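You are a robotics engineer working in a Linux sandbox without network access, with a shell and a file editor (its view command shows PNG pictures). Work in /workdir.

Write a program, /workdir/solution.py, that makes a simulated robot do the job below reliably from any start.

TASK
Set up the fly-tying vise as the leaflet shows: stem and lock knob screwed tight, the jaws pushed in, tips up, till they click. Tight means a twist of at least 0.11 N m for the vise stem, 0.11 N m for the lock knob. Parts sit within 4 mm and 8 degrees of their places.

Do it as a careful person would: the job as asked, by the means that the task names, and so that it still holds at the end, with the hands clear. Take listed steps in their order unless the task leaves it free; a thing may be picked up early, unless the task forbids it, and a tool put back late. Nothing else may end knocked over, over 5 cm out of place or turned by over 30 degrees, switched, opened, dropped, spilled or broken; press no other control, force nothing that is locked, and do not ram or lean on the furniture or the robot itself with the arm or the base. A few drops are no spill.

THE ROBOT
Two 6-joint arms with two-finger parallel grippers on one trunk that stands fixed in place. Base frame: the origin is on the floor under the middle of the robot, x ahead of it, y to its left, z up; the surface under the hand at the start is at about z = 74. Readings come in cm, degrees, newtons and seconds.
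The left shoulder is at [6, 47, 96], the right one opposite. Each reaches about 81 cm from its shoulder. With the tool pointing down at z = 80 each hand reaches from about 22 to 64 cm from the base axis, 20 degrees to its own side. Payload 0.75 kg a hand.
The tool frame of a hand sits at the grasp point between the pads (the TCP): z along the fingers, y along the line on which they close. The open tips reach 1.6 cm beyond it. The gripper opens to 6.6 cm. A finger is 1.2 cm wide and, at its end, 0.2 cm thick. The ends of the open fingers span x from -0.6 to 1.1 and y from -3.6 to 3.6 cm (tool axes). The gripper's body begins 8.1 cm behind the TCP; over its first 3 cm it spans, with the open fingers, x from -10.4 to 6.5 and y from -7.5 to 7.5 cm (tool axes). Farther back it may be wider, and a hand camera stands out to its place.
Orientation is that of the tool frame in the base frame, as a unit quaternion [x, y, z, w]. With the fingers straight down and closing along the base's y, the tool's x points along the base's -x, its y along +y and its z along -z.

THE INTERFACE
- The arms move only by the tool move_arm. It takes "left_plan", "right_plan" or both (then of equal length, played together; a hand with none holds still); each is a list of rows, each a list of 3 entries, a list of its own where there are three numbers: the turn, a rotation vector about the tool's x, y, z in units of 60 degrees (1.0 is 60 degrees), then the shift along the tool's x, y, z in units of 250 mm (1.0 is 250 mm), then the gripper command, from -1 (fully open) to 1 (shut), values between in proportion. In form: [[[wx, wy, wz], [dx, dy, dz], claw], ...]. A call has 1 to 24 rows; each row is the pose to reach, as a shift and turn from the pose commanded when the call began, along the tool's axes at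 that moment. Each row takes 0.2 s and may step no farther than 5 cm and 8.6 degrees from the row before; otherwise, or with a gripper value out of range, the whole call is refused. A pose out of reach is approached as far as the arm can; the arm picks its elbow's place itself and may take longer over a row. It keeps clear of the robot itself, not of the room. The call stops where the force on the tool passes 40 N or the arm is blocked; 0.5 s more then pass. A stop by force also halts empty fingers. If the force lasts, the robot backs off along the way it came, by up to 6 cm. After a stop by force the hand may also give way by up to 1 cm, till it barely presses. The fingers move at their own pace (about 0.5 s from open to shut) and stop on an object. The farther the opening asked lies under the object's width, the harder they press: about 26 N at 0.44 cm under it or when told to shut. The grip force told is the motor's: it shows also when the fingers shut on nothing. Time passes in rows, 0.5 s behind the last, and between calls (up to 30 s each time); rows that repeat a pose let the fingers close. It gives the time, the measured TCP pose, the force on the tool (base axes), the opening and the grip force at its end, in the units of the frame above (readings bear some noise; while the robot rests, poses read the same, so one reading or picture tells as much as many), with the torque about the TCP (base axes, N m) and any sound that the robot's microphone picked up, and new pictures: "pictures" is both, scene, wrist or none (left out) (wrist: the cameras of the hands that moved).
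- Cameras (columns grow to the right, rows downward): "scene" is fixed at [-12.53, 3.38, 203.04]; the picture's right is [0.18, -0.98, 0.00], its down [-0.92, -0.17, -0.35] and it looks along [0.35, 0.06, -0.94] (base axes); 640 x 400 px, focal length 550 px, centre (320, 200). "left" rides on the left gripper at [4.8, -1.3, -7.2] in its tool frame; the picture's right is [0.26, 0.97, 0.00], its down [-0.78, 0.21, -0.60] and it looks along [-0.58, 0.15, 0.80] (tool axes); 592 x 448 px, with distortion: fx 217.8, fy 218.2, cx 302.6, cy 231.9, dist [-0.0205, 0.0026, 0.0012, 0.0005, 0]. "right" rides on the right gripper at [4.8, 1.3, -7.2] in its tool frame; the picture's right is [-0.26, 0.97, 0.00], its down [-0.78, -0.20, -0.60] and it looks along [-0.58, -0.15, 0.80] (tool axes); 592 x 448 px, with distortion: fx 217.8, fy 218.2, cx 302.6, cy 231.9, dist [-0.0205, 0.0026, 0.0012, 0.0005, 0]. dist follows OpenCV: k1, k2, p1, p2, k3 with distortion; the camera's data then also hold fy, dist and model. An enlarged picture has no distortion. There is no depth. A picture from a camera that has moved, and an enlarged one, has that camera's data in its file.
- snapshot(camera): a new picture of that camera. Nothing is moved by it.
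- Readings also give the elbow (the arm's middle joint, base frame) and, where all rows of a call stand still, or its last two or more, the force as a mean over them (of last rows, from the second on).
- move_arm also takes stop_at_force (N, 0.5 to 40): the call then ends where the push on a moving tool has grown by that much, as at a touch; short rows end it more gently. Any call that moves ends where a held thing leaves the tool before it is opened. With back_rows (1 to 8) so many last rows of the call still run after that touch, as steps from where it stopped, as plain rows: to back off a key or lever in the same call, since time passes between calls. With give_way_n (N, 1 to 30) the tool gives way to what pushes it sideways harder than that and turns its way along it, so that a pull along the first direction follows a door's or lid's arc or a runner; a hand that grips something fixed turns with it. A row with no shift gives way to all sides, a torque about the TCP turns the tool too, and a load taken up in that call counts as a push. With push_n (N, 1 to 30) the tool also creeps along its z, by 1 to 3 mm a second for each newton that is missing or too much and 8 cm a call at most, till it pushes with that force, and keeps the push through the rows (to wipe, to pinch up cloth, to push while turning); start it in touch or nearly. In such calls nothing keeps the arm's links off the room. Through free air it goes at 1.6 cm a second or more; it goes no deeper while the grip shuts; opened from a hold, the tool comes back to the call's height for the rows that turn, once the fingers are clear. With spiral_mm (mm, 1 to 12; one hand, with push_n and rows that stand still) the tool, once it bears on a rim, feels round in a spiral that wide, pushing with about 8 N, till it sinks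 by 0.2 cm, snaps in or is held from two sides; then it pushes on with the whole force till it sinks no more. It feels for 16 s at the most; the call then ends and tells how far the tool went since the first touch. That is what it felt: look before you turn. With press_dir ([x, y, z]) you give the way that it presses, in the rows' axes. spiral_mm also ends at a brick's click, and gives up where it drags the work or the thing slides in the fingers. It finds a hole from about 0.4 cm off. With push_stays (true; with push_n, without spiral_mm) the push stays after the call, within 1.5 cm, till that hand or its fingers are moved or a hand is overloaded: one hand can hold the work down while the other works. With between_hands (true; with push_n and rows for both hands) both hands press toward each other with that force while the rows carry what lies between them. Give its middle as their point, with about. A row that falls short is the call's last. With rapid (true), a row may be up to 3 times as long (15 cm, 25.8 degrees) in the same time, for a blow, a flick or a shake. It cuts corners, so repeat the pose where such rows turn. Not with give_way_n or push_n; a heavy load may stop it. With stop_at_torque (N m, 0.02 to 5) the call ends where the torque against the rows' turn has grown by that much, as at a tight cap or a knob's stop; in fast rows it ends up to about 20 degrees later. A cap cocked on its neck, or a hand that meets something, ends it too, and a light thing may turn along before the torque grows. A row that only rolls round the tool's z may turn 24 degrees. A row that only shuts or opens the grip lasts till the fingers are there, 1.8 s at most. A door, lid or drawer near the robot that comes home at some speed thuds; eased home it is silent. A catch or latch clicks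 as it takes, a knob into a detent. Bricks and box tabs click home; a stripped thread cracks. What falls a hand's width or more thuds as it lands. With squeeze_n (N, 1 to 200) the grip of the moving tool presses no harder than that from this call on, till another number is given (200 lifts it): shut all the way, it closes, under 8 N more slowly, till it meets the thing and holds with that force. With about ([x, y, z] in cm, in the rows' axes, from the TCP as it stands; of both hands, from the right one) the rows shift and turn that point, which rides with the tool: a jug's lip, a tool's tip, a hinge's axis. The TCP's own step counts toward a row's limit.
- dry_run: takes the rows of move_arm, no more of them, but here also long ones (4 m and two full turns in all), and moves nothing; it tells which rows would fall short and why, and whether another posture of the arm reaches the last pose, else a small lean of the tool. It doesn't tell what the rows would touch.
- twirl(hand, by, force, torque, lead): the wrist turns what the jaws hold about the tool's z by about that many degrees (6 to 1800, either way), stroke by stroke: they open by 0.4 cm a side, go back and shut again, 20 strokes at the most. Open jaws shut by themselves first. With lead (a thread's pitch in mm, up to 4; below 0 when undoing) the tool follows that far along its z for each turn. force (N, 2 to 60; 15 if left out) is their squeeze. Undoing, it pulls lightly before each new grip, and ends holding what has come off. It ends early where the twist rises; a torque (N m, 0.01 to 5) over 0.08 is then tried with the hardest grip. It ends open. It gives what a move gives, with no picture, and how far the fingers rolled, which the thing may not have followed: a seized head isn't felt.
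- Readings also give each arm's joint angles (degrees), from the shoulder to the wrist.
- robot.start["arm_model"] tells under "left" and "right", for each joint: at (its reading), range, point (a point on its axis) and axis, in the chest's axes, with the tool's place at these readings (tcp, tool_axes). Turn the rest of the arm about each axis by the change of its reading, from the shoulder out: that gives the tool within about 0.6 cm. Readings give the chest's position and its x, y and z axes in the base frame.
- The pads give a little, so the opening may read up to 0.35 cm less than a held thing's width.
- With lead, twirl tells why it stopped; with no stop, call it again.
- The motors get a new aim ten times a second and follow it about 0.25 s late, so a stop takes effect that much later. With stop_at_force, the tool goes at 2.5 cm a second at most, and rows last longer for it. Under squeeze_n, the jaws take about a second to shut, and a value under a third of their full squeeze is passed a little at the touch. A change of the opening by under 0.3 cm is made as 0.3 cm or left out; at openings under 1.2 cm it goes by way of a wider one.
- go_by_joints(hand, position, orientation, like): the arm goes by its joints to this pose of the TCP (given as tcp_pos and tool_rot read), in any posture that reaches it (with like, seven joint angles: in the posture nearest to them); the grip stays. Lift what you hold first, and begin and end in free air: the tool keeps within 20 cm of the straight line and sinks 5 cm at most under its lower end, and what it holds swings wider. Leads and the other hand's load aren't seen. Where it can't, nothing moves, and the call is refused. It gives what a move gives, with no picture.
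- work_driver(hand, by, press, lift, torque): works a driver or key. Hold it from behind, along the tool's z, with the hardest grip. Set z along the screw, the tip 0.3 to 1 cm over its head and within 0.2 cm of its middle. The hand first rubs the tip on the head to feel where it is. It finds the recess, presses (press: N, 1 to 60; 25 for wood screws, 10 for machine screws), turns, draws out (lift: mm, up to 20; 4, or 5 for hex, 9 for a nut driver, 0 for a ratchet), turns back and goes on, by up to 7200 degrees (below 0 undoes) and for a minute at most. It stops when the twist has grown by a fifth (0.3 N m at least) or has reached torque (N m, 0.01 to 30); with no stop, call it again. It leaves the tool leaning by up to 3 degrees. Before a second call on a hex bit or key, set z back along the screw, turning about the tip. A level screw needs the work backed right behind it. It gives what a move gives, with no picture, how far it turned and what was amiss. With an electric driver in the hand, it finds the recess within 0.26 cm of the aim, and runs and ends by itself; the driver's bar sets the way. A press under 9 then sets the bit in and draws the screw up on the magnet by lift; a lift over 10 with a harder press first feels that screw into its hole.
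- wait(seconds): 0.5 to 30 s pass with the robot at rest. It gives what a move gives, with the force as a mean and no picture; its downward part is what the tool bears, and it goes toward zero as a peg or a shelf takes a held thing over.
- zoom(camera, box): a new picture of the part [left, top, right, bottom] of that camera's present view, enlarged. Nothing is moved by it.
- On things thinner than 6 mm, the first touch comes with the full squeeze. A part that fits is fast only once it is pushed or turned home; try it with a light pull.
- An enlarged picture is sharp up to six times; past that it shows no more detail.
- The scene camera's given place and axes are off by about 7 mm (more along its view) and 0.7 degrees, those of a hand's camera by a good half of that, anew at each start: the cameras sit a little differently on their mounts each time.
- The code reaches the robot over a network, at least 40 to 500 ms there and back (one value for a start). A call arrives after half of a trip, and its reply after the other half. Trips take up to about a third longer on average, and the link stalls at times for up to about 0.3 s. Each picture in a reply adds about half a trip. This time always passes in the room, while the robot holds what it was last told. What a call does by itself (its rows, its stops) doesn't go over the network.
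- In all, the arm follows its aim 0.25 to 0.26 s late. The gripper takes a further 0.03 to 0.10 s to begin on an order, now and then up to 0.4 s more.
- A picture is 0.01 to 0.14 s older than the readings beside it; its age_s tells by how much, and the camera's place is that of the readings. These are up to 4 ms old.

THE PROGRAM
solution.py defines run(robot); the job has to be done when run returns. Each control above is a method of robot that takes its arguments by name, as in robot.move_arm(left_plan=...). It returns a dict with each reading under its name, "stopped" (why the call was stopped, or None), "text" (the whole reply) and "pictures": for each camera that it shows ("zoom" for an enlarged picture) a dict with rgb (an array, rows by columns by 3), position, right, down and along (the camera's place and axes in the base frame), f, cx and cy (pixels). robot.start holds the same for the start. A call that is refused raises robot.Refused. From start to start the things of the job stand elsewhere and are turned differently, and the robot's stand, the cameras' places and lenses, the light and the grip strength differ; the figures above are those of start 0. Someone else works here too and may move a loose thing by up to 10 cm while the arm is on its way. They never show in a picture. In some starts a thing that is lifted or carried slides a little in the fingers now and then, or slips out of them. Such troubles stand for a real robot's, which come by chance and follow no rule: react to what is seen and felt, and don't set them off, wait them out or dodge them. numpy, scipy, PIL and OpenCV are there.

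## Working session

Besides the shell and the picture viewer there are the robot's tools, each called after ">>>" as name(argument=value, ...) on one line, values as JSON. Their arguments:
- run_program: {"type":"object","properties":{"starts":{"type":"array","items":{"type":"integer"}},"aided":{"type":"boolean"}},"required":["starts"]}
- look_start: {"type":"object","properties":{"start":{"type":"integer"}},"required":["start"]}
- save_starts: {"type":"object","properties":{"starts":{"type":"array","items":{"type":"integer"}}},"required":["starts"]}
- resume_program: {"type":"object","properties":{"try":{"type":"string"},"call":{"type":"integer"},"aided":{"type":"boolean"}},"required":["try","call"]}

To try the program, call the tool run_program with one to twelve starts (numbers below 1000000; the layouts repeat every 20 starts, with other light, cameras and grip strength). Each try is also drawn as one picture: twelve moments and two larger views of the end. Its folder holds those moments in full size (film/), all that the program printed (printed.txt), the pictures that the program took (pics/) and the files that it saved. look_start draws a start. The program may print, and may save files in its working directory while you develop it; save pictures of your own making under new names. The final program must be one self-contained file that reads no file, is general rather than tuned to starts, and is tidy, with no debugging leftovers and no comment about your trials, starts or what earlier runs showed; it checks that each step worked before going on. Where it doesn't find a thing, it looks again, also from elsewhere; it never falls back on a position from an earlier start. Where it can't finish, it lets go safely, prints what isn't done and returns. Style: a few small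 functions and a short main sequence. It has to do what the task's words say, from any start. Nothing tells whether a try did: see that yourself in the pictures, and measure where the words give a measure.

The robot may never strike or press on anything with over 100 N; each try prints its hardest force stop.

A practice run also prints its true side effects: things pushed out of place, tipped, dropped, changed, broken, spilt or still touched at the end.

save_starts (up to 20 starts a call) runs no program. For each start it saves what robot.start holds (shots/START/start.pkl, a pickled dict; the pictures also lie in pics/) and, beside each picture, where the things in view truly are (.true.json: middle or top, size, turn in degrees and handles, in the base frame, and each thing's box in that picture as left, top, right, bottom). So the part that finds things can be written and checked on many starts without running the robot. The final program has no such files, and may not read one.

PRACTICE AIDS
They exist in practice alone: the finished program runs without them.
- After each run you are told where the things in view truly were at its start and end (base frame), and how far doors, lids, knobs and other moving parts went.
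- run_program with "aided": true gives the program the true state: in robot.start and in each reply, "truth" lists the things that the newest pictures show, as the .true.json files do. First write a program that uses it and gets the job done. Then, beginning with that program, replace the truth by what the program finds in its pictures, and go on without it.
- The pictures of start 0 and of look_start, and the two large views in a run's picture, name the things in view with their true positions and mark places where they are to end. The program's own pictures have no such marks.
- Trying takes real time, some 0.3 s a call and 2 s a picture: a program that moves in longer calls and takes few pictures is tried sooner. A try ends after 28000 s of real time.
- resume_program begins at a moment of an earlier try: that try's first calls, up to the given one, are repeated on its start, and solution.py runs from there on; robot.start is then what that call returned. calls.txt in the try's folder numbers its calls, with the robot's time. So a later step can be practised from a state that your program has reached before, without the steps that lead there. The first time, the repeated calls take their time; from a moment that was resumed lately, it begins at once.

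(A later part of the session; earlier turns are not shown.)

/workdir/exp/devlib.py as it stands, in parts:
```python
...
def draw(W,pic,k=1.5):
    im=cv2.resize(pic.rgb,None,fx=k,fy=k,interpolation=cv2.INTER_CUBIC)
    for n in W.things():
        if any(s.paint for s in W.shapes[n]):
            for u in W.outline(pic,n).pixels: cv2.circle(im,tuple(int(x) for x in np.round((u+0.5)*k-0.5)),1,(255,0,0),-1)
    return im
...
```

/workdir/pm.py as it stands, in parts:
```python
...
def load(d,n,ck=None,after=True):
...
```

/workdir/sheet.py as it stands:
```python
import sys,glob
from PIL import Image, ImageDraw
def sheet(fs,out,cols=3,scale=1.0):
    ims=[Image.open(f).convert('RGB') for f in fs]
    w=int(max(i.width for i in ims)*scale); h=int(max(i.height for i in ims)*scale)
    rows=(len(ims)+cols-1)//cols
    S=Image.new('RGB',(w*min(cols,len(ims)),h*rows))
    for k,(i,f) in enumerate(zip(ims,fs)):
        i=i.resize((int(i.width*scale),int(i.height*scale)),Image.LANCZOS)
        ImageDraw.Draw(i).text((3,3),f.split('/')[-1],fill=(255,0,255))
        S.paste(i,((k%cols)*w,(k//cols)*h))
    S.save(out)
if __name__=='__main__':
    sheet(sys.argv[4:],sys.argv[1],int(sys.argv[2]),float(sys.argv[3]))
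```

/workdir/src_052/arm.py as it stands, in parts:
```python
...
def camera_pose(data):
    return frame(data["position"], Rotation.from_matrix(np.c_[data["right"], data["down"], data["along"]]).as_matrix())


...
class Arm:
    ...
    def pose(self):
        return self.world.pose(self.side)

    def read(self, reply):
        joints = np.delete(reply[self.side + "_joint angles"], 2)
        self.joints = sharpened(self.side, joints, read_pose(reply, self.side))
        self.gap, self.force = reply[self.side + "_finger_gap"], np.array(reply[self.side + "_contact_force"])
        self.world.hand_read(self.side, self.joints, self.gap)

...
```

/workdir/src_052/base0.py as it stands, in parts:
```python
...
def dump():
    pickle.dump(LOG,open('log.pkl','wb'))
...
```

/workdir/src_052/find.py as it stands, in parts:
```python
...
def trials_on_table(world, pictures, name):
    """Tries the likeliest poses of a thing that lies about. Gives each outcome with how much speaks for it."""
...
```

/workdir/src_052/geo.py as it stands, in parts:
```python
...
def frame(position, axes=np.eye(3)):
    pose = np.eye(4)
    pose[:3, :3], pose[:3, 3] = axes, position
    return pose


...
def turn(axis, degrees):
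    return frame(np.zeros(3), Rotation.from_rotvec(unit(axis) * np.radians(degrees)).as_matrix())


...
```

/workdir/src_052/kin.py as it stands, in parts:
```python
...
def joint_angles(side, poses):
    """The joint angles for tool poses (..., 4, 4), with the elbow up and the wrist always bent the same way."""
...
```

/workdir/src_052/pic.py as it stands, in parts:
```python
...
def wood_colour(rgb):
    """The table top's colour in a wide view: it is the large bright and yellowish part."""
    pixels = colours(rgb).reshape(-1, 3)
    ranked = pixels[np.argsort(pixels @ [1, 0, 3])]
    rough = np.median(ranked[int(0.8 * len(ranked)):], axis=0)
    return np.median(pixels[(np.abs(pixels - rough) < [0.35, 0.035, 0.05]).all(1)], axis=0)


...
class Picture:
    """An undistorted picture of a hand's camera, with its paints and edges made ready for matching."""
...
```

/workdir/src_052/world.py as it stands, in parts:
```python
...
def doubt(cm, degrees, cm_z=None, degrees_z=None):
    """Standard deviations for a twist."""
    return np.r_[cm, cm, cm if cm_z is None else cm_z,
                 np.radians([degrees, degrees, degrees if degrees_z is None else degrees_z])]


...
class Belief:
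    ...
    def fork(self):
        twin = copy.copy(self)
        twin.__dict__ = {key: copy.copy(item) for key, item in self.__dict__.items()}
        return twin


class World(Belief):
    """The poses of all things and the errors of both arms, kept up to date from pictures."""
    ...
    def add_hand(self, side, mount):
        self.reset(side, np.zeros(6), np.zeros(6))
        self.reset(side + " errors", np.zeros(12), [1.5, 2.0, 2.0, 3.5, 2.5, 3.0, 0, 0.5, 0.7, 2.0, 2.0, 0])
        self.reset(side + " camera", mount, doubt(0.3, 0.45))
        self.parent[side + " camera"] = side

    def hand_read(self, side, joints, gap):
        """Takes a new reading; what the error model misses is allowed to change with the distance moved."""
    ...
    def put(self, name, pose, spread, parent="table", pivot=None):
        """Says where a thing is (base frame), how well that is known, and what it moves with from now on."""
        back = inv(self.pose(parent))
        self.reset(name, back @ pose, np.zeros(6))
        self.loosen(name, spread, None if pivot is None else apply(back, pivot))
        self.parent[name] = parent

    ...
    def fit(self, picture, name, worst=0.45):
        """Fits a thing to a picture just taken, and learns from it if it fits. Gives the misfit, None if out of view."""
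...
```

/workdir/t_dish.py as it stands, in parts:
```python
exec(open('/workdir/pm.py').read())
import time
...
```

```bash
cd /workdir && cat runs/052_start*/printed.txt; ls runs/052_start225/pics | grep png | sed 's/_zoom.png//' | sort -n | tr '\n' ' '; sed -n 1,118p src/find.py
```

```text
000_left.png 000_right.png 000_scene.png 003 006 008 011 014 017 019 022 028 030 040 044 048 051 058 062 065 067 068 071 072 075 076 083 090 093 168 171 173 177 180 184 188 191 192 194 195 198 199 208 209 214 217 221 223 225 226 229 230 232 233 240 241 244 245 250 253 257 262 264 268 273 276 278 282 287 289 290 292 293 295 296 304 305 307 308 311 312 319 321 326 328 331 332 334 335 337 338 343 344 347 348 354 356 361 365 368 369 371 372 374 375 377 378 384 389 391 479 483 484 488 490 495 497 499 500 502 503 505 506 509 510 512 513 517 519 552 557 563 582 585 586 590 591 596 598 603 604 606 607 609 610 612 613 617 618 622 624 628 629 633 634 # ---------------------------------------------------------------- finding things

ANY_WAY = range(0, 360, 15)
# For each thing: the ways it may rest, how far it may lean there, and which ways it may point.
RESTS = {"pedestal": ([UPRIGHT], 0, ANY_WAY), "stem board": ([UPRIGHT], 0, ANY_WAY),
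         "jaws board": ([UPRIGHT], 0, range(0, 180, 15)), "leaflet": ([UPRIGHT], 0, range(-48, 49, 8)),
         "head": ([UPRIGHT, LYING, ON_SIDE[1], UPSIDE_DOWN], 2, ANY_WAY),
         "jaws": ([shift(z=1), UPRIGHT, *ON_SIDE], 2, ANY_WAY),
         "dish": ([UPRIGHT], 3, ANY_WAY), "cradle": ([turn(Y, 3), *ON_SIDE], 4, ANY_WAY),
         "sleeve": ([UPRIGHT, LYING], 6, ANY_WAY), "knob": ([UPRIGHT, LYING, UPSIDE_DOWN], 14, ANY_WAY),
         "stem": ([shift(z=0.2), turn(Y, 92)], 2, ANY_WAY)}
ROUND = ("sleeve", "knob", "stem")


def patches(world, picture, paint):
    """The pixels of each patch of a paint that known things don't explain."""
    mask = np.uint8(picture.paints == PAINTS.index(paint))
    for pose, pieces in world.scene(picture).values():
        for piece in pieces:
            seen = apply(pose, piece.points)
            if piece.paint not in {None, "brown", "green"} - {paint} and seen[:, 2].min() > 1:
                rim = cv2.convexHull(picture.pixels(seen).astype(np.int32))
                cv2.polylines(cv2.fillConvexPoly(mask, rim, 0), [rim], True, 0, 5)
    labels = cv2.connectedComponents(cv2.morphologyEx(mask, cv2.MORPH_OPEN, np.ones((3, 3))))[1]
    return [np.c_[columns, rows] for rows, columns in ndimage.value_indices(labels, ignore_value=0).values()]


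def on_level(eye, picture, pixels, height):
    """Where the rays through some pixels meet a level."""
    rays = np.c_[(pixels - picture.centre) / picture.f, np.ones(len(pixels))] @ eye[:3, :3].T
    return eye[:3, 3] + rays * (height - eye[2, 3]) / np.minimum(rays[:, 2:], -0.01)


def in_work_area(spot):
    return 18 < spot[0] < 90 and -45 < spot[1] < 65


def blobs(world, picture, name):
    """Patches that may be a thing: how badly sized each is, and where it lies."""
    solid, eye = SHAPES[name][name == "stem"], world.pose(picture.eye)
    for pixels in patches(world, picture, solid.paint.replace("steel", "white")):
        spot = on_level(eye, picture, pixels.mean(0)[None], world.pose("table")[2, 3] + solid.centre[2])[0]
        seen = apply(inv(eye), spot)
        share = len(pixels) * seen[2] ** 3 / norm(seen) / picture.f ** 2 / (solid.hull.area / 4)
        if in_work_area(spot) and 0.12 < share < 4:
            yield abs(np.log(share)) + 0.5 * (not picture.inside(pixels, 0).all()) + seen[2] / 60, picture, spot


def guesses(world, name, picture, spot):
    """Rough poses for a thing seen at a spot, each with its misfit."""
    eye, solids, (rests, _, yaws) = world.pose(picture.eye), SHAPES[name], RESTS[name]
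    key, ray = solids[name == "stem"], spot - eye[:3, 3]
    reach = np.linspace(-0.5, 0.5, 11) * key.radius
    shifts = np.array(list(itertools.product(reach, reach, [0])))
    blockers = [(pose, pieces[:4]) for pose, pieces in [world.scene(picture)[picture.side]]]
    for rest in rests[:1] if name == "stem" else rests:
        rest = shift(z=world.height_at(spot) - (CORNERS[name] @ rest[2, :3]).min()) @ rest
        middle = apply(rest, key.centre)
        at = eye[:3, 3] + ray * (middle[2] - eye[2, 3]) / ray[2]
        for yaw in [0] if name in ROUND and abs(rest[2, 2]) > 0.9 else yaws:
            pose = frame(at) @ turn(Z, yaw) @ frame(-middle) @ rest
            outline = Outline(picture, inv(eye) @ pose, solids, blockers, 70).thinned(70)
            if outline.shown > 0.25:
                cm = 0.05 * key.radius + 0.1 * norm(apply(eye, outline.points) - at, axis=1)
                moved = picture.pixels(outline.points + (shifts @ eye[:3, :3])[:, None])
                misfits = outline.misfit(moved, cm * picture.f / outline.points[:, 2])
                yield misfits.min(), picture, frame(shifts[misfits.argmin()]) @ pose, at


def propped(world, middle, yaw):
    """How a stem lies lowest on what is under it, with its middle over a spot."""
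    poses = products([frame(middle) @ turn(Z, yaw)], [turn(Y, tilt) for tilt in range(76, 105, 2)], [shift(z=-7)])
    clouds = [apply(pose, cloud(SHAPES["stem"])) for pose in poses]
    lifts = [(world.height_at(points) - points[:, 2]).max() for points in clouds]
    return shift(z=min(lifts)) @ poses[np.argmin(lifts)]


def lying_stems(world, picture):
    """Like guesses, for a stem that lies along a long white patch."""
    eye, blockers = world.pose(picture.eye), world.scene(picture).values()
    shifts = np.array(list(itertools.product([0], np.linspace(-0.6, 0.6, 7), np.arange(-7, 7.1, 0.25))))
    for pixels, way in itertools.product(patches(world, picture, "white"), (1, -1)):
        height = world.pose("table")[2, 3] + 1.5
        for _ in range(2):
            points = on_level(eye, picture, pixels, height)
            spreads, axes = np.linalg.eigh(np.cov(points[:, :2].T))
            if not (in_work_area(points.mean(0)) and spreads[0] < 0.7 and 1.5 < spreads[1] < 50):
                break
            pose = propped(world, points.mean(0), heading(way * axes[:, 1]))
            height = apply(pose, 7 * Z)[2]
        else:
            outline = Outline(picture, inv(eye) @ pose, WHITE_STEM, blockers, 90).thinned(90)
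            if outline.shown > 0.3:
                moved = picture.pixels(outline.points + (shifts @ (inv(eye) @ pose)[:3, :3].T)[:, None])
                misfits = outline.misfit(moved, 0.15 * outline.scales)
                yield misfits.min(), picture, pose @ frame(shifts[misfits.argmin()]), apply(pose, 7 * Z)


def evidence(world, pictures, name, least=0.25):
    """Fits a thing to each of the pictures that shows it. Gives how much they speak for it."""
    total = 0
    for picture in pictures:
        shown = world.outline(picture, name).shown
        misfit = world.fit(picture, name) if shown > least else None
        total += 0 if misfit is None else shown * max(0.45 - misfit, -0.25)
        if total < 0 and picture is pictures[0] and world.parent[name] == "table":
            break
    return total


def trials_on_table(world, pictures, name):
    """Tries the likeliest poses of a thing that lies about. Gives each outcome with how much speaks for it."""
    spots, trials, lean, size = [], [], RESTS[name][1], SHAPES[name][0].radius
    for _, picture, spot in sorted((b for p in pictures for b in blobs(world, p, name)), key=lambda b: b[0]):
        if sum(norm(spot - other) < 2 + size for _, other in spots) < 2 + (name == "leaflet"):
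            spots.append((picture, spot))
    rough = [guess for spot in spots[:7] for guess in guesses(world, name, *spot)]
    rough += [guess for picture in pictures if name == "stem" for guess in lying_stems(world, picture)]
```

View /workdir/runs/052_start225/film.png

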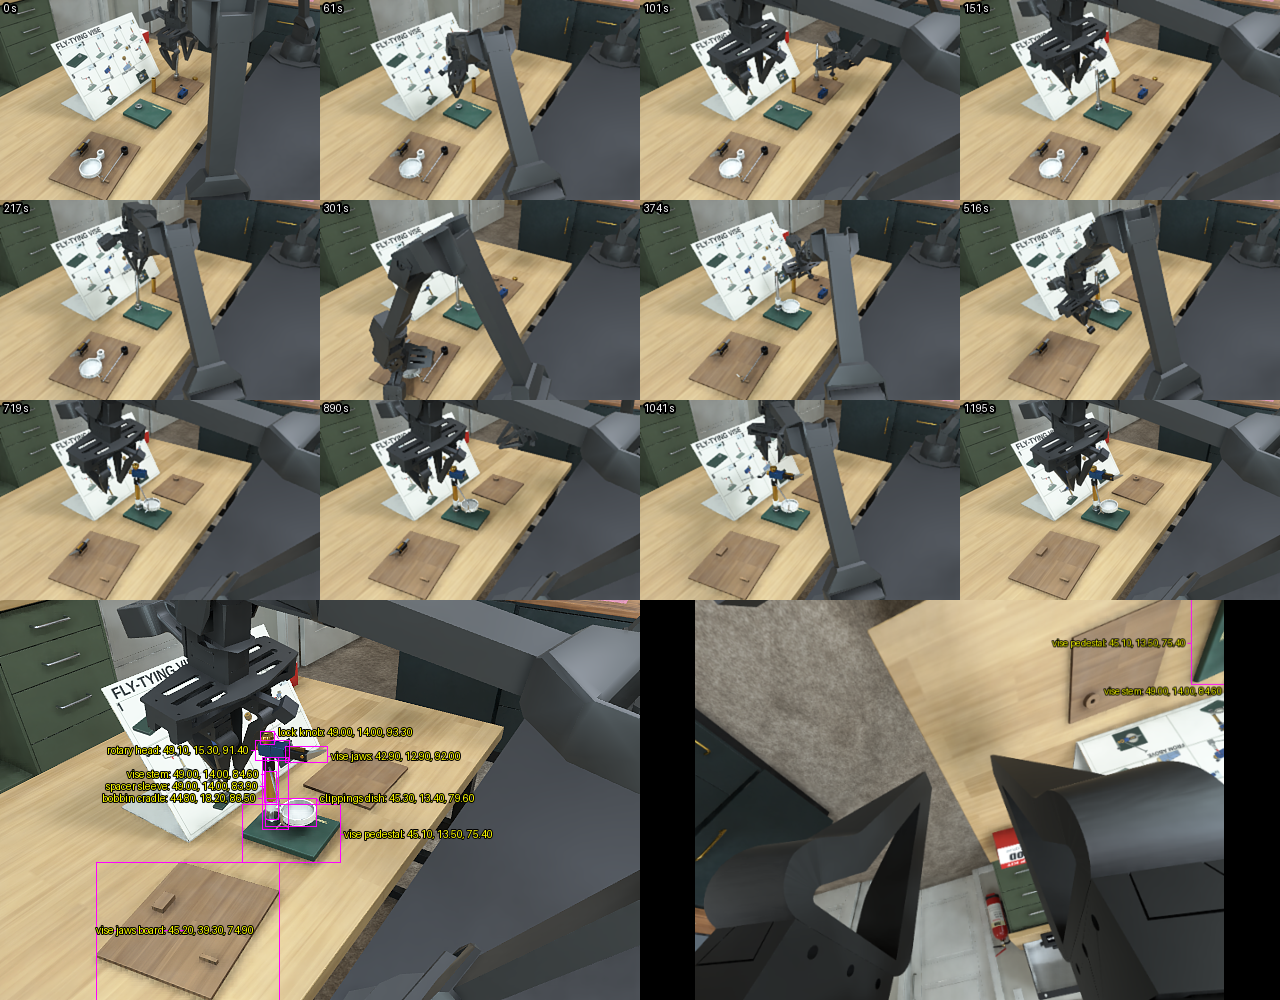

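```bash
cd /workdir/runs/052_start225/pics && python3 /workdir/sheet.py /workdir/s1.jpg 5 0.5 $(for n in 008 011 184 188 250 253 257 262 264 268 273 276 278 282 287 289 290 292 293 295 296 304 305 311 312 590 591 617 633 634; do echo ${n}_zoom.png; done); cd ..; sed -n 225,275p calls.txt | tr '\n' ';'
```

```text
225 453.7 s zoom;226 455.6 s move_arm;227 456.0 s zoom;228 458.9 s move_arm;229 463.8 s move_arm;230 464.2 s zoom;231 488.1 s move_arm;232 489.4 s move_arm;233 493.8 s move_arm;234 494.2 s zoom;235 498.9 s move_arm;236 500.5 s move_arm;237 500.9 s zoom;238 504.5 s move_arm;239 504.9 s zoom;240 507.2 s move_arm;241 508.5 s move_arm;242 510.0 s move_arm;243 510.4 s zoom;244 516.2 s move_arm;245 520.8 s move_arm;246 525.1 s move_arm;247 525.5 s zoom;248 531.1 s move_arm;249 531.5 s zoom;250 532.9 s zoom;251 535.7 s move_arm;252 536.1 s zoom;253 537.3 s zoom;254 541.7 s move_arm;255 542.1 s zoom;256 543.3 s zoom;257 546.4 s move_arm;258 548.7 s move_arm;259 551.0 s move_arm;260 553.4 s move_arm;261 556.5 s move_arm;262 557.9 s move_arm;263 558.3 s zoom;264 560.0 s zoom;265 563.5 s move_arm;266 563.9 s zoom;267 565.5 s zoom;268 568.0 s move_arm;269 569.9 s move_arm;270 570.3 s zoom;271 572.1 s zoom;272 578.1 s move_arm;273 579.4 s move_arm;274 585.1 s move_arm;275 589.7 s move_arm;
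```

View /workdir/s1.jpg

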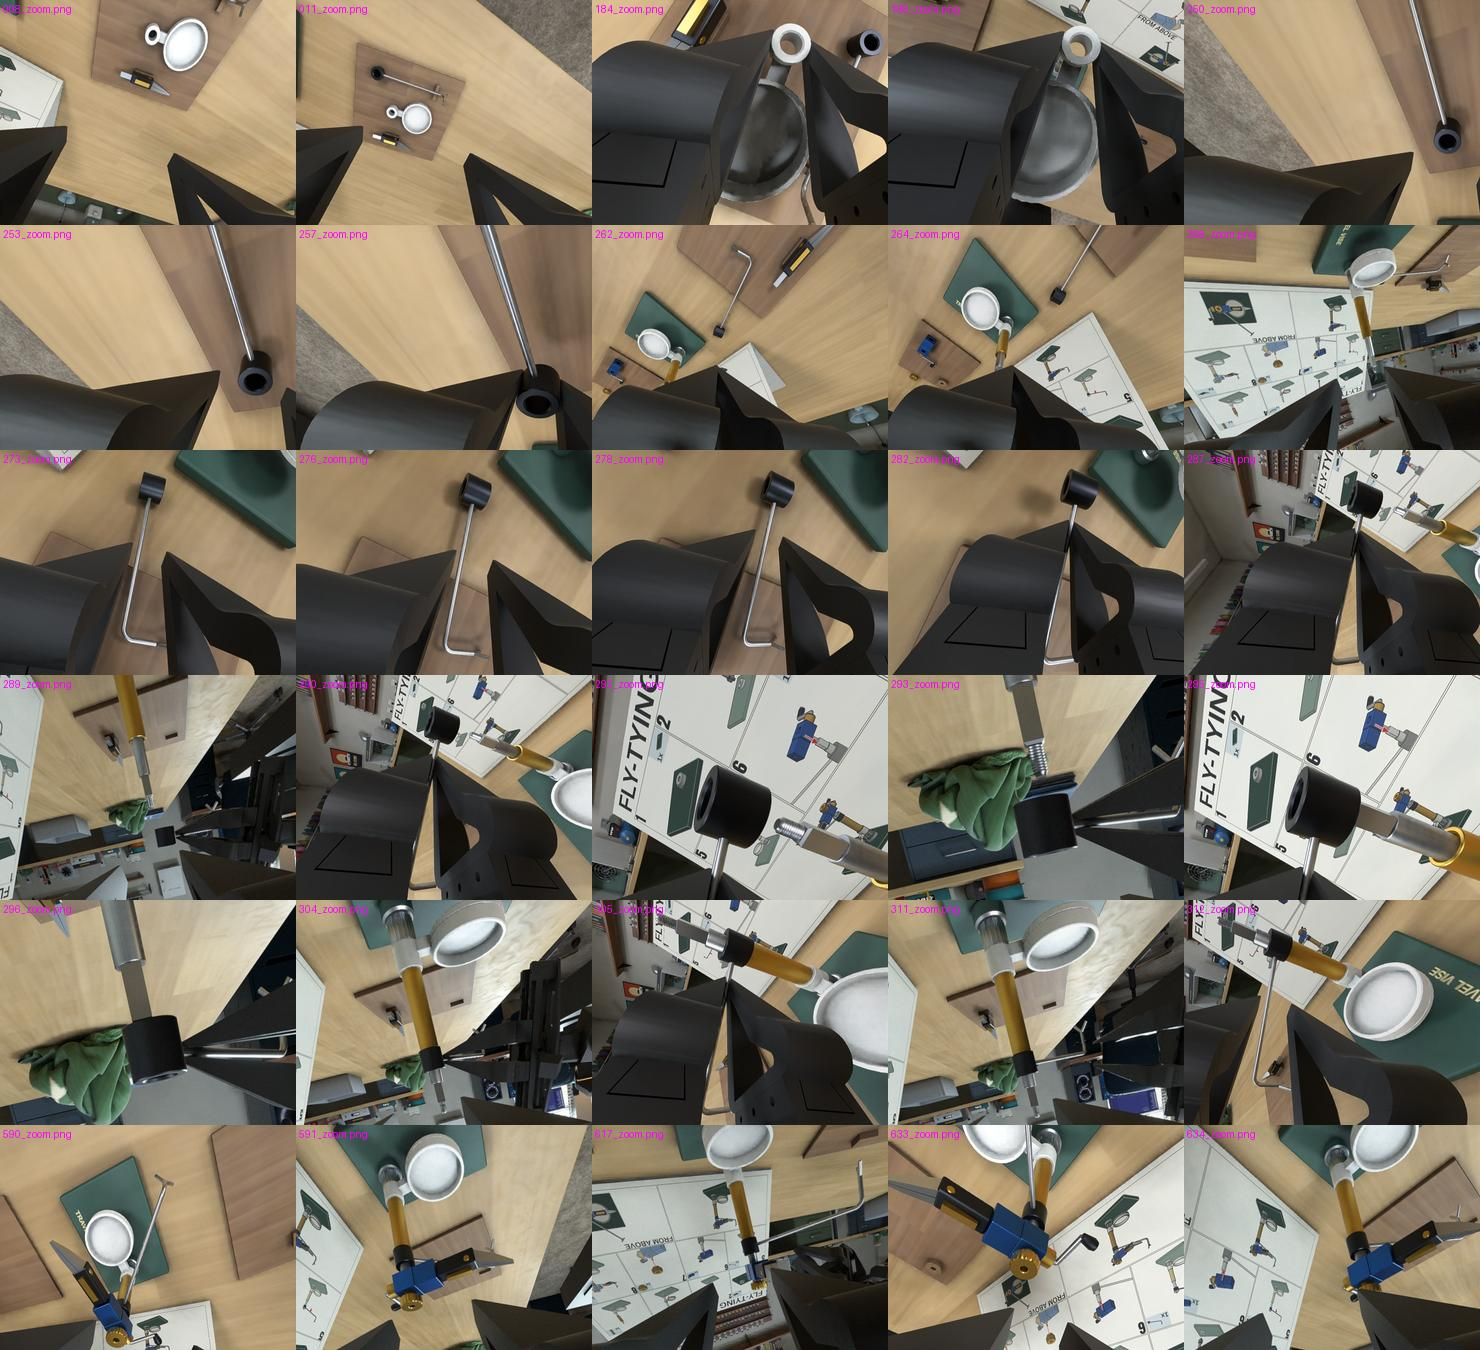

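```bash
cd /workdir && export OMP_NUM_THREADS=1 OPENBLAS_NUM_THREADS=1 && cat src/pic.py | sed -n 1,84p; grep -n "class Outline" -A62 src/*.py | grep -v "^src/pic" | head -80; cat > t_fork.py <<'EOF'
exec(open('/workdir/pm.py').read())
D='/workdir/runs/052_start225/pics/'
mount=frame([4.8,-1.3,-7.2],Rotation.from_matrix(np.c_[[0.26,0.97,0],[-0.78,0.21,-0.6],[-0.58,0.15,0.8]]).as_matrix())
wood=wood_colour(np.array(Image.open(D+'003_zoom.png').convert('RGB')))
def world_for(n,gap):
    d=json.load(open(D+'%03d_zoom.json'%n)); d['rgb']=np.array(Image.open(D+'%03d_zoom.png'%n).convert('RGB'))
    W=World(); W.add_hand('left',mount); W.hand_read('left',joint_angles('left',camera_pose(d)@inv(mount)),gap)
    W.put('jaws board',frame([44.8,39.4,74])@turn(Z,-80),doubt(.2,0,0,2))
    p=Picture('left',d,wood); W.fit(p,'jaws board')
    return W,p
for n,gap in (262,0),(264,0),(273,1.94),(276,1.94):
    W,p=world_for(n,gap); t=time.time()
    blank=W.fork(); trials=trials_on_table(blank,[p],'cradle')
    print(n,[(round(float(s),2),b.pose('cradle')[:3,3],b.pose('cradle')[:3,2]) for s,b in trials],time.time()-t)
    s,b=max(trials,key=lambda t:t[0]); cv2.imwrite('/tmp/f%d.jpg'%n,draw(b,p,1)[...,::-1]); pickle.dump((b.__dict__,),open('/tmp/f%d.pkl'%n,'wb'))
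EOF
timeout 100 python3 t_fork.py; python3 sheet.py s1.jpg 2 1 /tmp/f262.jpg /tmp/f264.jpg /tmp/f273.jpg /tmp/f276.jpg
```

```text
# ---------------------------------------------------------------- pictures

PAINTS = ["steel", "wood", "brass", "blue", "green", "black", "white", "brown"]


def colours(rgb):
    """Brightness, redness and yellowness of each pixel, on a log scale."""
    red, green, blue = np.moveaxis(np.log(cv2.GaussianBlur(rgb, (0, 0), 0.9).astype(np.float32) + 8), 2, 0)
    return np.dstack([(red + green + blue) / 3, red - green, green - blue])


def wood_colour(rgb):
    """The table top's colour in a wide view: it is the large bright and yellowish part."""
    pixels = colours(rgb).reshape(-1, 3)
    ranked = pixels[np.argsort(pixels @ [1, 0, 3])]
    rough = np.median(ranked[int(0.8 * len(ranked)):], axis=0)
    return np.median(pixels[(np.abs(pixels - rough) < [0.35, 0.035, 0.05]).all(1)], axis=0)


def paint_map(rgb, wood):
    bright, red, yellow = np.moveaxis(colours(rgb) - wood, 2, 0)
    tests = [yellow > 0.22, (yellow < -0.5) & (red < -0.3), (red < -0.29) & (yellow > red + 0.05),
             bright < np.where(yellow < -0.3, -0.6, -0.9), (yellow < -0.14) & (red < -0.07),
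             (cv2.GaussianBlur(red - yellow / 2, (0, 0), 2) > 0.04) & (bright < -0.08)]
    return np.select(tests, range(2, 8), 1)


def sample(image, pixels):
    pixels = pixels.astype(np.float32)
    layers = [cv2.remap(np.ascontiguousarray(image[..., k:k + 3]), pixels, None, cv2.INTER_LINEAR,
                        borderMode=cv2.BORDER_REPLICATE) for k in range(0, image.shape[2], 3)]
    return np.concatenate(layers, axis=-1)


class Picture:
    """An undistorted picture of a hand's camera, with its paints and edges made ready for matching."""

    def __init__(self, side, data, wood):
        self.side, self.rgb, self.paints = side, data["rgb"], paint_map(data["rgb"], wood)
        self.f, self.centre = data["f"], np.array([data["cx"], data["cy"]]) - 0.5
        self.size, self.eye, self.hands = np.array(self.rgb.shape[1::-1]), side + " camera", {}
        tone = cv2.GaussianBlur(np.log(self.rgb.astype(np.float32) + 30), (0, 0), 0.9)
        self.slopes = np.dstack([cv2.Scharr(tone, -1, dx, 1 - dx, scale=1 / 32) for dx in (1, 0)])
        self.distances = self.edge_distances()

    def edge_distances(self):
        """For each of twelve directions, the distance of every pixel from an edge that faces that way."""
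        gx, gy = np.split(self.slopes, 2, axis=2)
        xx, yy, xy = (gx * gx).mean(2), (gy * gy).mean(2), (gx * gy).mean(2)
        facing, strength = np.arctan2(2 * xy, xx - yy) / 2, np.sqrt(np.hypot(xx - yy, 2 * xy)) * 4000
        ridges = cv2.Canny(*[(strength * f(facing)).astype(np.int16) for f in (np.cos, np.sin)], 50, 90, L2gradient=True)
        apart = [np.abs(wrap(np.degrees(facing) - 15 * k, 180)) for k in range(12)]
        return np.array([cv2.distanceTransform(np.uint8((ridges == 0) | (a > 19)), cv2.DIST_L2, 3) for a in apart])

    def pixels(self, seen):
        return self.centre + self.f * seen[..., :2] / np.maximum(seen[..., 2:], 0.1)

    def inside(self, pixels, margin=3):
        return ((pixels > margin) & (pixels < self.size - 1 - margin)).all(-1)

    def cells(self, pixels):
        return tuple(np.clip(pixels[..., k] + 0.5, 0, self.size[k] - 1).astype(int) for k in (1, 0))

    def misfit(self, pixels, normals, paints, slack):
        """How badly outline points fit: by the distance to an edge and by the paint on either side of them."""
        way = np.round(np.degrees(np.arctan2(normals[:, 1], normals[:, 0])) / 15).astype(int) % 12
        cost = np.minimum(self.distances[(way, *self.cells(pixels))] / (slack + 1.3), 1)
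        inner, outer = [self.paints[self.cells(pixels + (k * (slack + 1) * normals.T).T)] == paints for k in (-1, 1)]
        cost += (0.35 - 0.7 * inner + 0.35 * outer) * (paints > 0)
        return np.where(self.inside(pixels, 0), cost, 0.7)

    def crossings(self, pixels, normals, reach):
        """Offsets and weights of the edges that a short line across each outline point meets."""
        steps, tangents = np.arange(-reach - 1, reach + 2), normals[:, ::-1] * [-1, 1]
        lines = pixels[:, None] + steps[:, None] * normals[:, None]
        slopes = sum(sample(self.slopes, lines + k * tangents[:, None]) for k in (-1.5, 0, 1.5)) / 3
        across, along = [norm(slopes[..., :3] * d[:, :1, None] + slopes[..., 3:] * d[:, 1:, None], axis=2)
                         for d in (normals, tangents)]
        before, here, after = across[:, :-2], across[:, 1:-1], across[:, 2:]
        clear = np.maximum(here - 2 * along[:, 1:-1], 0) * (here > before) * (here >= after)
        places = steps[1:-1] + np.clip((after - before) / (2 * (2 * here - before - after) + 1e-9), -1, 1)
        return places, clear ** 2 / (clear ** 2 + 0.025 ** 2) * (0.4 + 0.6 * here / (here.max(1, keepdims=True) + 1e-9))


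src/est.py:13:class Outline:
src/est.py-14-    """Points on the visible edges of a thing (camera frame), with their outward normals and the paint inside."""
src/est.py-15-
src/est.py-16-    def __init__(self, picture, seen_as, solids, blockers, count):
src/est.py-17-        solids = [solid for solid in solids if solid.paint]
src/est.py-18-        edges, sharp = np.concatenate([s.edges for s in solids]), np.concatenate([s.sharp for s in solids])
src/est.py-19-        owner = np.repeat(np.arange(len(solids)), [len(s.edges) for s in solids])
src/est.py-20-        facing = (edges[:, 2:] * (inv(seen_as)[:3, 3] - edges[:, :1])).sum(2) > 0
src/est.py-21-        ends, rim = apply(seen_as, edges[:, :2]), facing[:, 0] != facing[:, 1]
src/est.py-22-        runs = np.diff(picture.pixels(ends), axis=1)[:, 0]
src/est.py-23-        lengths = norm(runs, axis=1) * (rim | facing[:, 0] & sharp) * (ends[..., 2] > 1).all(1) + 1e-9
src/est.py-24-        marks = np.arange(1, lengths.sum(), np.clip(lengths.sum() / count, 2.5, 8))
src/est.py-25-        edge = np.searchsorted(np.cumsum(lengths), marks)
src/est.py-26-        back = (np.cumsum(lengths)[edge] - marks) / lengths[edge]
src/est.py-27-        self.points = ends[edge, 1] + back[:, None] * (ends[edge, 0] - ends[edge, 1])
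src/est.py-28-        self.picture, self.origin, self.pixels = picture, seen_as[:3, 3], picture.pixels(self.points)
src/est.py-29-        normals = runs[edge, ::-1] * [-1, 1] / lengths[edge, None]
src/est.py-30-        middles = picture.pixels(apply(seen_as, [s.centre for s in solids]))[owner[edge]]
src/est.py-31-        self.normals = normals * np.sign(((self.pixels - middles) * normals).sum(1) + 1e-9)[:, None]
src/est.py-32-        self.paints = np.array([PAINTS.index(s.paint) for s in solids])[owner[edge]] * rim[edge]
src/est.py-33-        self.groups, self.scales = 2 * owner[edge] + rim[edge], picture.f / self.points[:, 2]
src/est.py-34-        self.keep(~hidden(self.points, [(seen_as, solids)]))
src/est.py-35-        whole = len(self.points)
src/est.py-36-        self.keep(picture.inside(self.pixels))
src/est.py-37-        self.keep(~hidden(self.points, blockers))
src/est.py-38-        self.shown = len(self.points) / max(whole, 1)
src/est.py-39-
src/est.py-40-    def keep(self, which):
src/est.py-41-        for name in "points", "pixels", "normals", "paints", "groups", "scales":
src/est.py-42-            setattr(self, name, getattr(self, name)[which])
src/est.py-43-        return self
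src/est.py-44-
src/est.py-45-    def thinned(self, count):
src/est.py-46-        return copy.copy(self).keep(slice(None, None, len(self.points) // count + 1))
src/est.py-47-
src/est.py-48-    def slopes(self):
src/est.py-49-        """How the pixels move with a twist of the thing in the camera frame."""
src/est.py-50-        by_shift = np.zeros((len(self.points), 2, 3))
src/est.py-51-        by_shift[:, :, :2], by_shift[:, :, 2] = np.eye(2), -self.points[:, :2] / self.points[:, 2:]
src/est.py-52-        by_shift *= self.scales[:, None, None]
src/est.py-53-        return np.concatenate([by_shift, np.cross((self.points - self.origin)[:, None], by_shift)], axis=2)
src/est.py-54-
src/est.py-55-    def misfit(self, pixels, slack):
src/est.py-56-        return self.picture.misfit(pixels, self.normals, self.paints, np.hypot(slack, 0.03 * self.scales)).mean(-1)
src/est.py-57-
src/est.py-58-
src/est.py-59-def search(outline, slope, rng):
src/est.py-60-    """The step, in standard deviations, that lays an outline best on the picture."""
src/est.py-61-    slopes = outline.slopes() @ slope
src/est.py-62-    across = np.einsum("ni,nij->nj", outline.normals, slopes)
src/est.py-63-    swing, ways = [a[:6] for a in np.linalg.svd(across / np.sqrt(len(across)), full_matrices=False)[1:]]
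src/est.py-64-    best, slack = np.zeros((1, 6)), max(swing[0], 1.6)
src/est.py-65-    for count in (3000, 1500, 1000, 800, 800, 800):
src/est.py-66-        spread = np.minimum(slack / (swing + 1e-9), 1) * (1.3 if len(best) == 1 else 0.8)
src/est.py-67-        tries = np.vstack([best, best[rng.integers(len(best), size=count)] + rng.normal(size=(count, 6)) * spread])
src/est.py-68-        slack = max(slack * 0.45, 1.2)
src/est.py-69-        cost = outline.misfit(outline.pixels + np.moveaxis(slopes @ ways.T @ tries.T, 2, 0), slack)
src/est.py-70-        best = tries[np.argsort(cost + 0.005 * (tries ** 2).sum(1))[:count // 40]]
src/est.py-71-        if slack == 1.2 and count < 1500:
src/est.py-72-            break
src/est.py-73-    return best[0] @ ways
src/est.py-74-
src/est.py-75-
262 [(0.19, array([53.  , 23.05, 75.03]), array([-0.92, -0.39,  0.03])), (0.03, array([51.87, 23.03, 74.2 ]), array([-0.04, -0.01,  1.  ])), (0.18, array([52.96, 23.1 , 75.08]), array([-0.92, -0.39,  0.03])), (-0.13, array([52.99, 22.9 , 75.16]), array([-1.,  0.,  0.])), (0.12, array([51.06, 22.26, 75.08]), array([ 0.92,  0.38, -0.01])), (0.01, array([51.94, 22.86, 74.12]), array([-0.03,  0.04,  1.  ]))] 1.0149972438812256
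264 [(0.2, array([52.54, 22.88, 75.1 ]), array([-0.93, -0.37,  0.02])), (0.24, array([50.55, 22.  , 75.11]), array([ 0.93,  0.37, -0.02])), (0.22, array([50.56, 21.99, 75.09]), array([ 0.93,  0.37, -0.02])), (0.11, array([51.56, 22.25, 74.04]), array([0.03, 0.19, 0.98])), (0.19, array([52.54, 22.89, 75.09]), array([-0.93, -0.37,  0.02])), (0.1, array([51.58, 22.32, 74.03]), array([0.03, 0.19, 0.98]))] 0.8597805500030518
273 [(0.17, array([52.48, 23.07, 75.04]), array([-0.93, -0.37,  0.  ])), (0.13, array([50.54, 22.07, 75.05]), array([ 0.93,  0.38, -0.01])), (0.07, array([52.54, 23.11, 75.1 ]), array([-0.93, -0.36,  0.01])), (0.11, array([50.51, 22.09, 75.1 ]), array([ 0.93,  0.38, -0.01])), (0.0, array([53.4 , 39.1 , 74.86]), array([-0.01, -0.05,  1.  ])), (0.05, array([50.31, 22.16, 75.18]), array([ 0.95,  0.27, -0.14]))] 1.238407850265503
276 [(-0.04, array([54.56, 38.07, 75.12]), array([ 0.26, -0.97,  0.  ])), (0.0, array([55.02, 37.15, 74.05]), array([-0.05, -0.01,  1.  ])), (0.07, array([50.66, 22.22, 75.15]), array([ 0.92,  0.4 , -0.03])), (0.07, array([52.61, 23.04, 75.09]), array([-0.93, -0.37,  0.02])), (0.05, array([52.53, 23.05, 75.09]), array([-0.92, -0.38,  0.03])), (0.14, array([50.65, 22.22, 75.14]), array([ 0.92,  0.4 , -0.03]))] 0.9149501323699951
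```

View /workdir/s1.jpg

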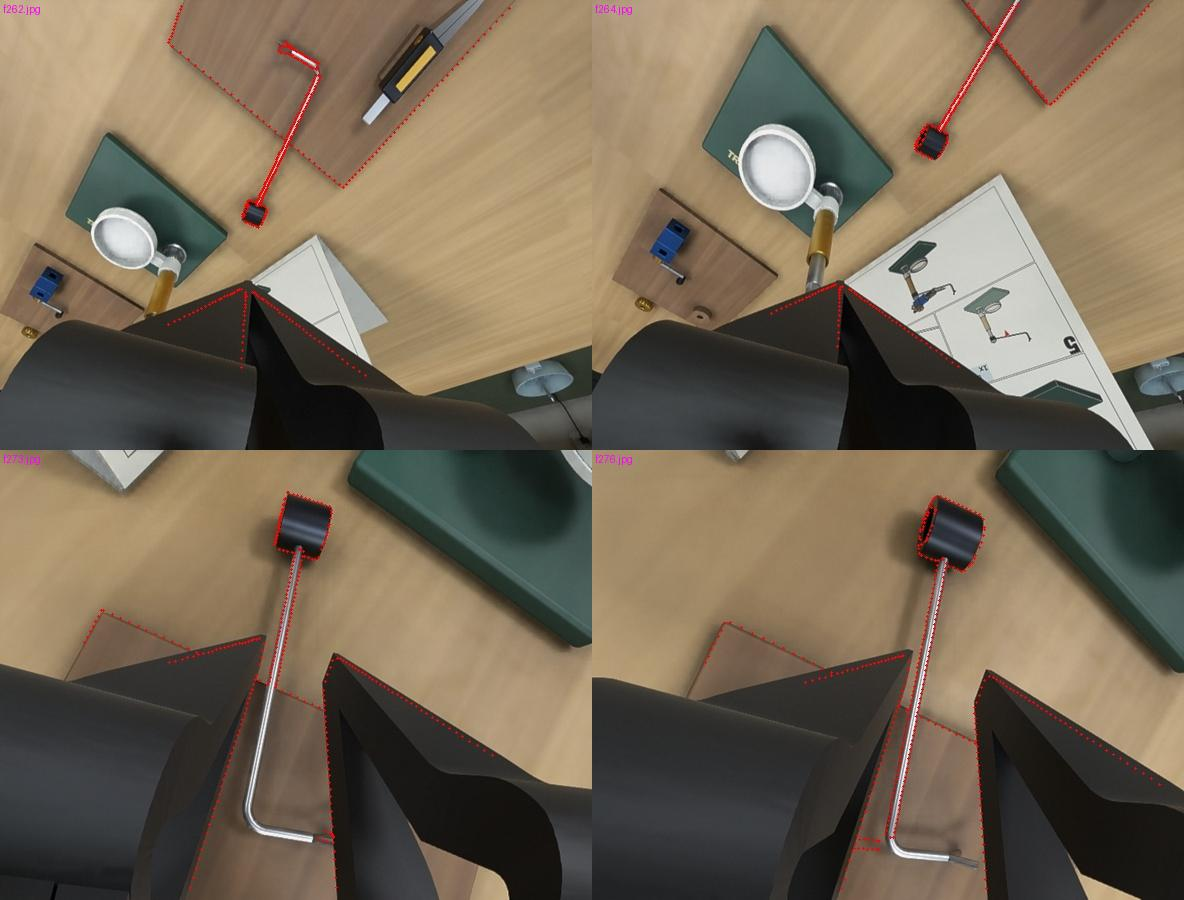

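```bash
cd /workdir && cmp solution.py solution_052.py && echo same && python3 -m py_compile solution.py && wc -l solution.py && ls runs/052* && grep -n -i -E "open\(|pickle|truth|imwrite|\.save\(|start [0-9]|trial|earlier run" solution.py | head
```

```text
same
2104 solution.py
runs/052_start224:
calls.txt
film
film.png
pics
printed.txt
solution.py

runs/052_start225:
calls.txt
film
film.png
pics
printed.txt
solution.py

runs/052_start226:
calls.txt
film
film.png
pics
printed.txt
solution.py

runs/052_start227:
calls.txt
film
film.png
pics
printed.txt
solution.py

runs/052_start228:
calls.txt
film
film.png
pics
printed.txt
solution.py

runs/052_start229:
calls.txt
film
film.png
pics
printed.txt
solution.py

runs/052_start230:
calls.txt
film
film.png
pics
printed.txt
solution.py

runs/052_start231:
calls.txt
film
film.png
pics
printed.txt
solution.py

runs/052_start235:
calls.txt
film
film.png
pics
printed.txt
solution.py

runs/052_start236:
calls.txt
film
film.png
pics
printed.txt
solution.py

runs/052_start237:
calls.txt
film
film.png
pics
printed.txt
solution.py

runs/052_start240:
calls.txt
film
film.png
pics
printed.txt
solution.py
711:        parent, trials = "place" if name in self.placed else self.parent[name], []
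713:            trial = self.fork()
714:            trial.loosen(name, stray * STRAYS.get(parent, STRAYS["hand"]), np.zeros(3) if parent in HANDED else None)
715:            trial.loosen(picture.side, stray * doubt(0.25, 0.4) * (parent != picture.side))
716:            misfit = trial.fit(picture, name)
718:                trials.append((misfit + 0.06 * stray, stray, trial))
721:        _, stray, best = min(trials, default=(0, 0, self))
726:        return bool(trials)
839:def trials_on_table(world, pictures, name):
841:    spots, trials, lean, size = [], [], RESTS[name][1], SHAPES[name][0].radius
```

```bash
cd /workdir && for d in $(ls -d runs/052*/*/ 2>/dev/null); do echo "== $d"; cat $d/printed.txt 2>/dev/null | head -30; grep -c . $d/calls.txt; done; ls runs | tail -20
```

```text
== runs/052_start224/film/
== runs/052_start224/pics/
== runs/052_start225/film/
== runs/052_start225/pics/
== runs/052_start226/film/
== runs/052_start226/pics/
== runs/052_start227/film/
== runs/052_start227/pics/
== runs/052_start228/film/
== runs/052_start228/pics/
== runs/052_start229/film/
== runs/052_start229/pics/
== runs/052_start230/film/
== runs/052_start230/pics/
== runs/052_start231/film/
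== runs/052_start231/pics/
== runs/052_start235/film/
== runs/052_start235/pics/
== runs/052_start236/film/
== runs/052_start236/pics/
== runs/052_start237/film/
== runs/052_start237/pics/
== runs/052_start240/film/
== runs/052_start240/pics/
050_start217
050_start218
050_start219
050_start220
050_start221
050_start222
050_start223
051_start217
052_start224
052_start225
052_start226
052_start227
052_start228
052_start229
052_start230
052_start231
052_start235
052_start236
052_start237
052_start240grep: runs/052_start224/film//calls.txt: No such file or directory
grep: runs/052_start224/pics//calls.txt: No such file or directory
grep: runs/052_start225/film//calls.txt: No such file or directory
grep: runs/052_start225/pics//calls.txt: No such file or directory
grep: runs/052_start226/film//calls.txt: No such file or directory
grep: runs/052_start226/pics//calls.txt: No such file or directory
grep: runs/052_start227/film//calls.txt: No such file or directory
grep: runs/052_start227/pics//calls.txt: No such file or directory
grep: runs/052_start228/film//calls.txt: No such file or directory
grep: runs/052_start228/pics//calls.txt: No such file or directory
grep: runs/052_start229/film//calls.txt: No such file or directory
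grep: runs/052_start229/pics//calls.txt: No such file or directory
grep: runs/052_start230/film//calls.txt: No such file or directory
grep: runs/052_start230/pics//calls.txt: No such file or directory
grep: runs/052_start231/film//calls.txt: No such file or directory
grep: runs/052_start231/pics//calls.txt: No such file or directory
grep: runs/052_start235/film//calls.txt: No such file or directory
grep: runs/052_start235/pics//calls.txt: No such file or directory
grep: runs/052_start236/film//calls.txt: No such file or directory
grep: runs/052_start236/pics//calls.txt: No such file or directory
grep: runs/052_start237/film//calls.txt: No such file or directory
grep: runs/052_start237/pics//calls.txt: No such file or directory
grep: runs/052_start240/film//calls.txt: No such file or directory
grep: runs/052_start240/pics//calls.txt: No such file or directory
```

```bash
cd /workdir && for d in runs/052_start*; do echo "== $d  calls: $(grep -c . $d/calls.txt)"; cat $d/printed.txt | head -20; done; head -5 runs/052_start225/calls.txt | cut -c1-300; echo; grep -i -E "thud|left the tool|leaves|slid|slip|fell|lost" runs/052_start*/calls.txt | cut -c1-260 | head -40
```

```text
== runs/052_start224  calls: 553
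== runs/052_start225  calls: 582
== runs/052_start226  calls: 687
== runs/052_start227  calls: 500
== runs/052_start228  calls: 520
== runs/052_start229  calls: 637
== runs/052_start230  calls: 495
== runs/052_start231  calls: 609
== runs/052_start235  calls: 694
== runs/052_start236  calls: 858
== runs/052_start237  calls: 513
== runs/052_start240  calls: 513
1 2.5 s move_arm
2 3.8 s move_arm
3 4.2 s zoom
4 6.5 s move_arm
5 6.9 s zoom
```

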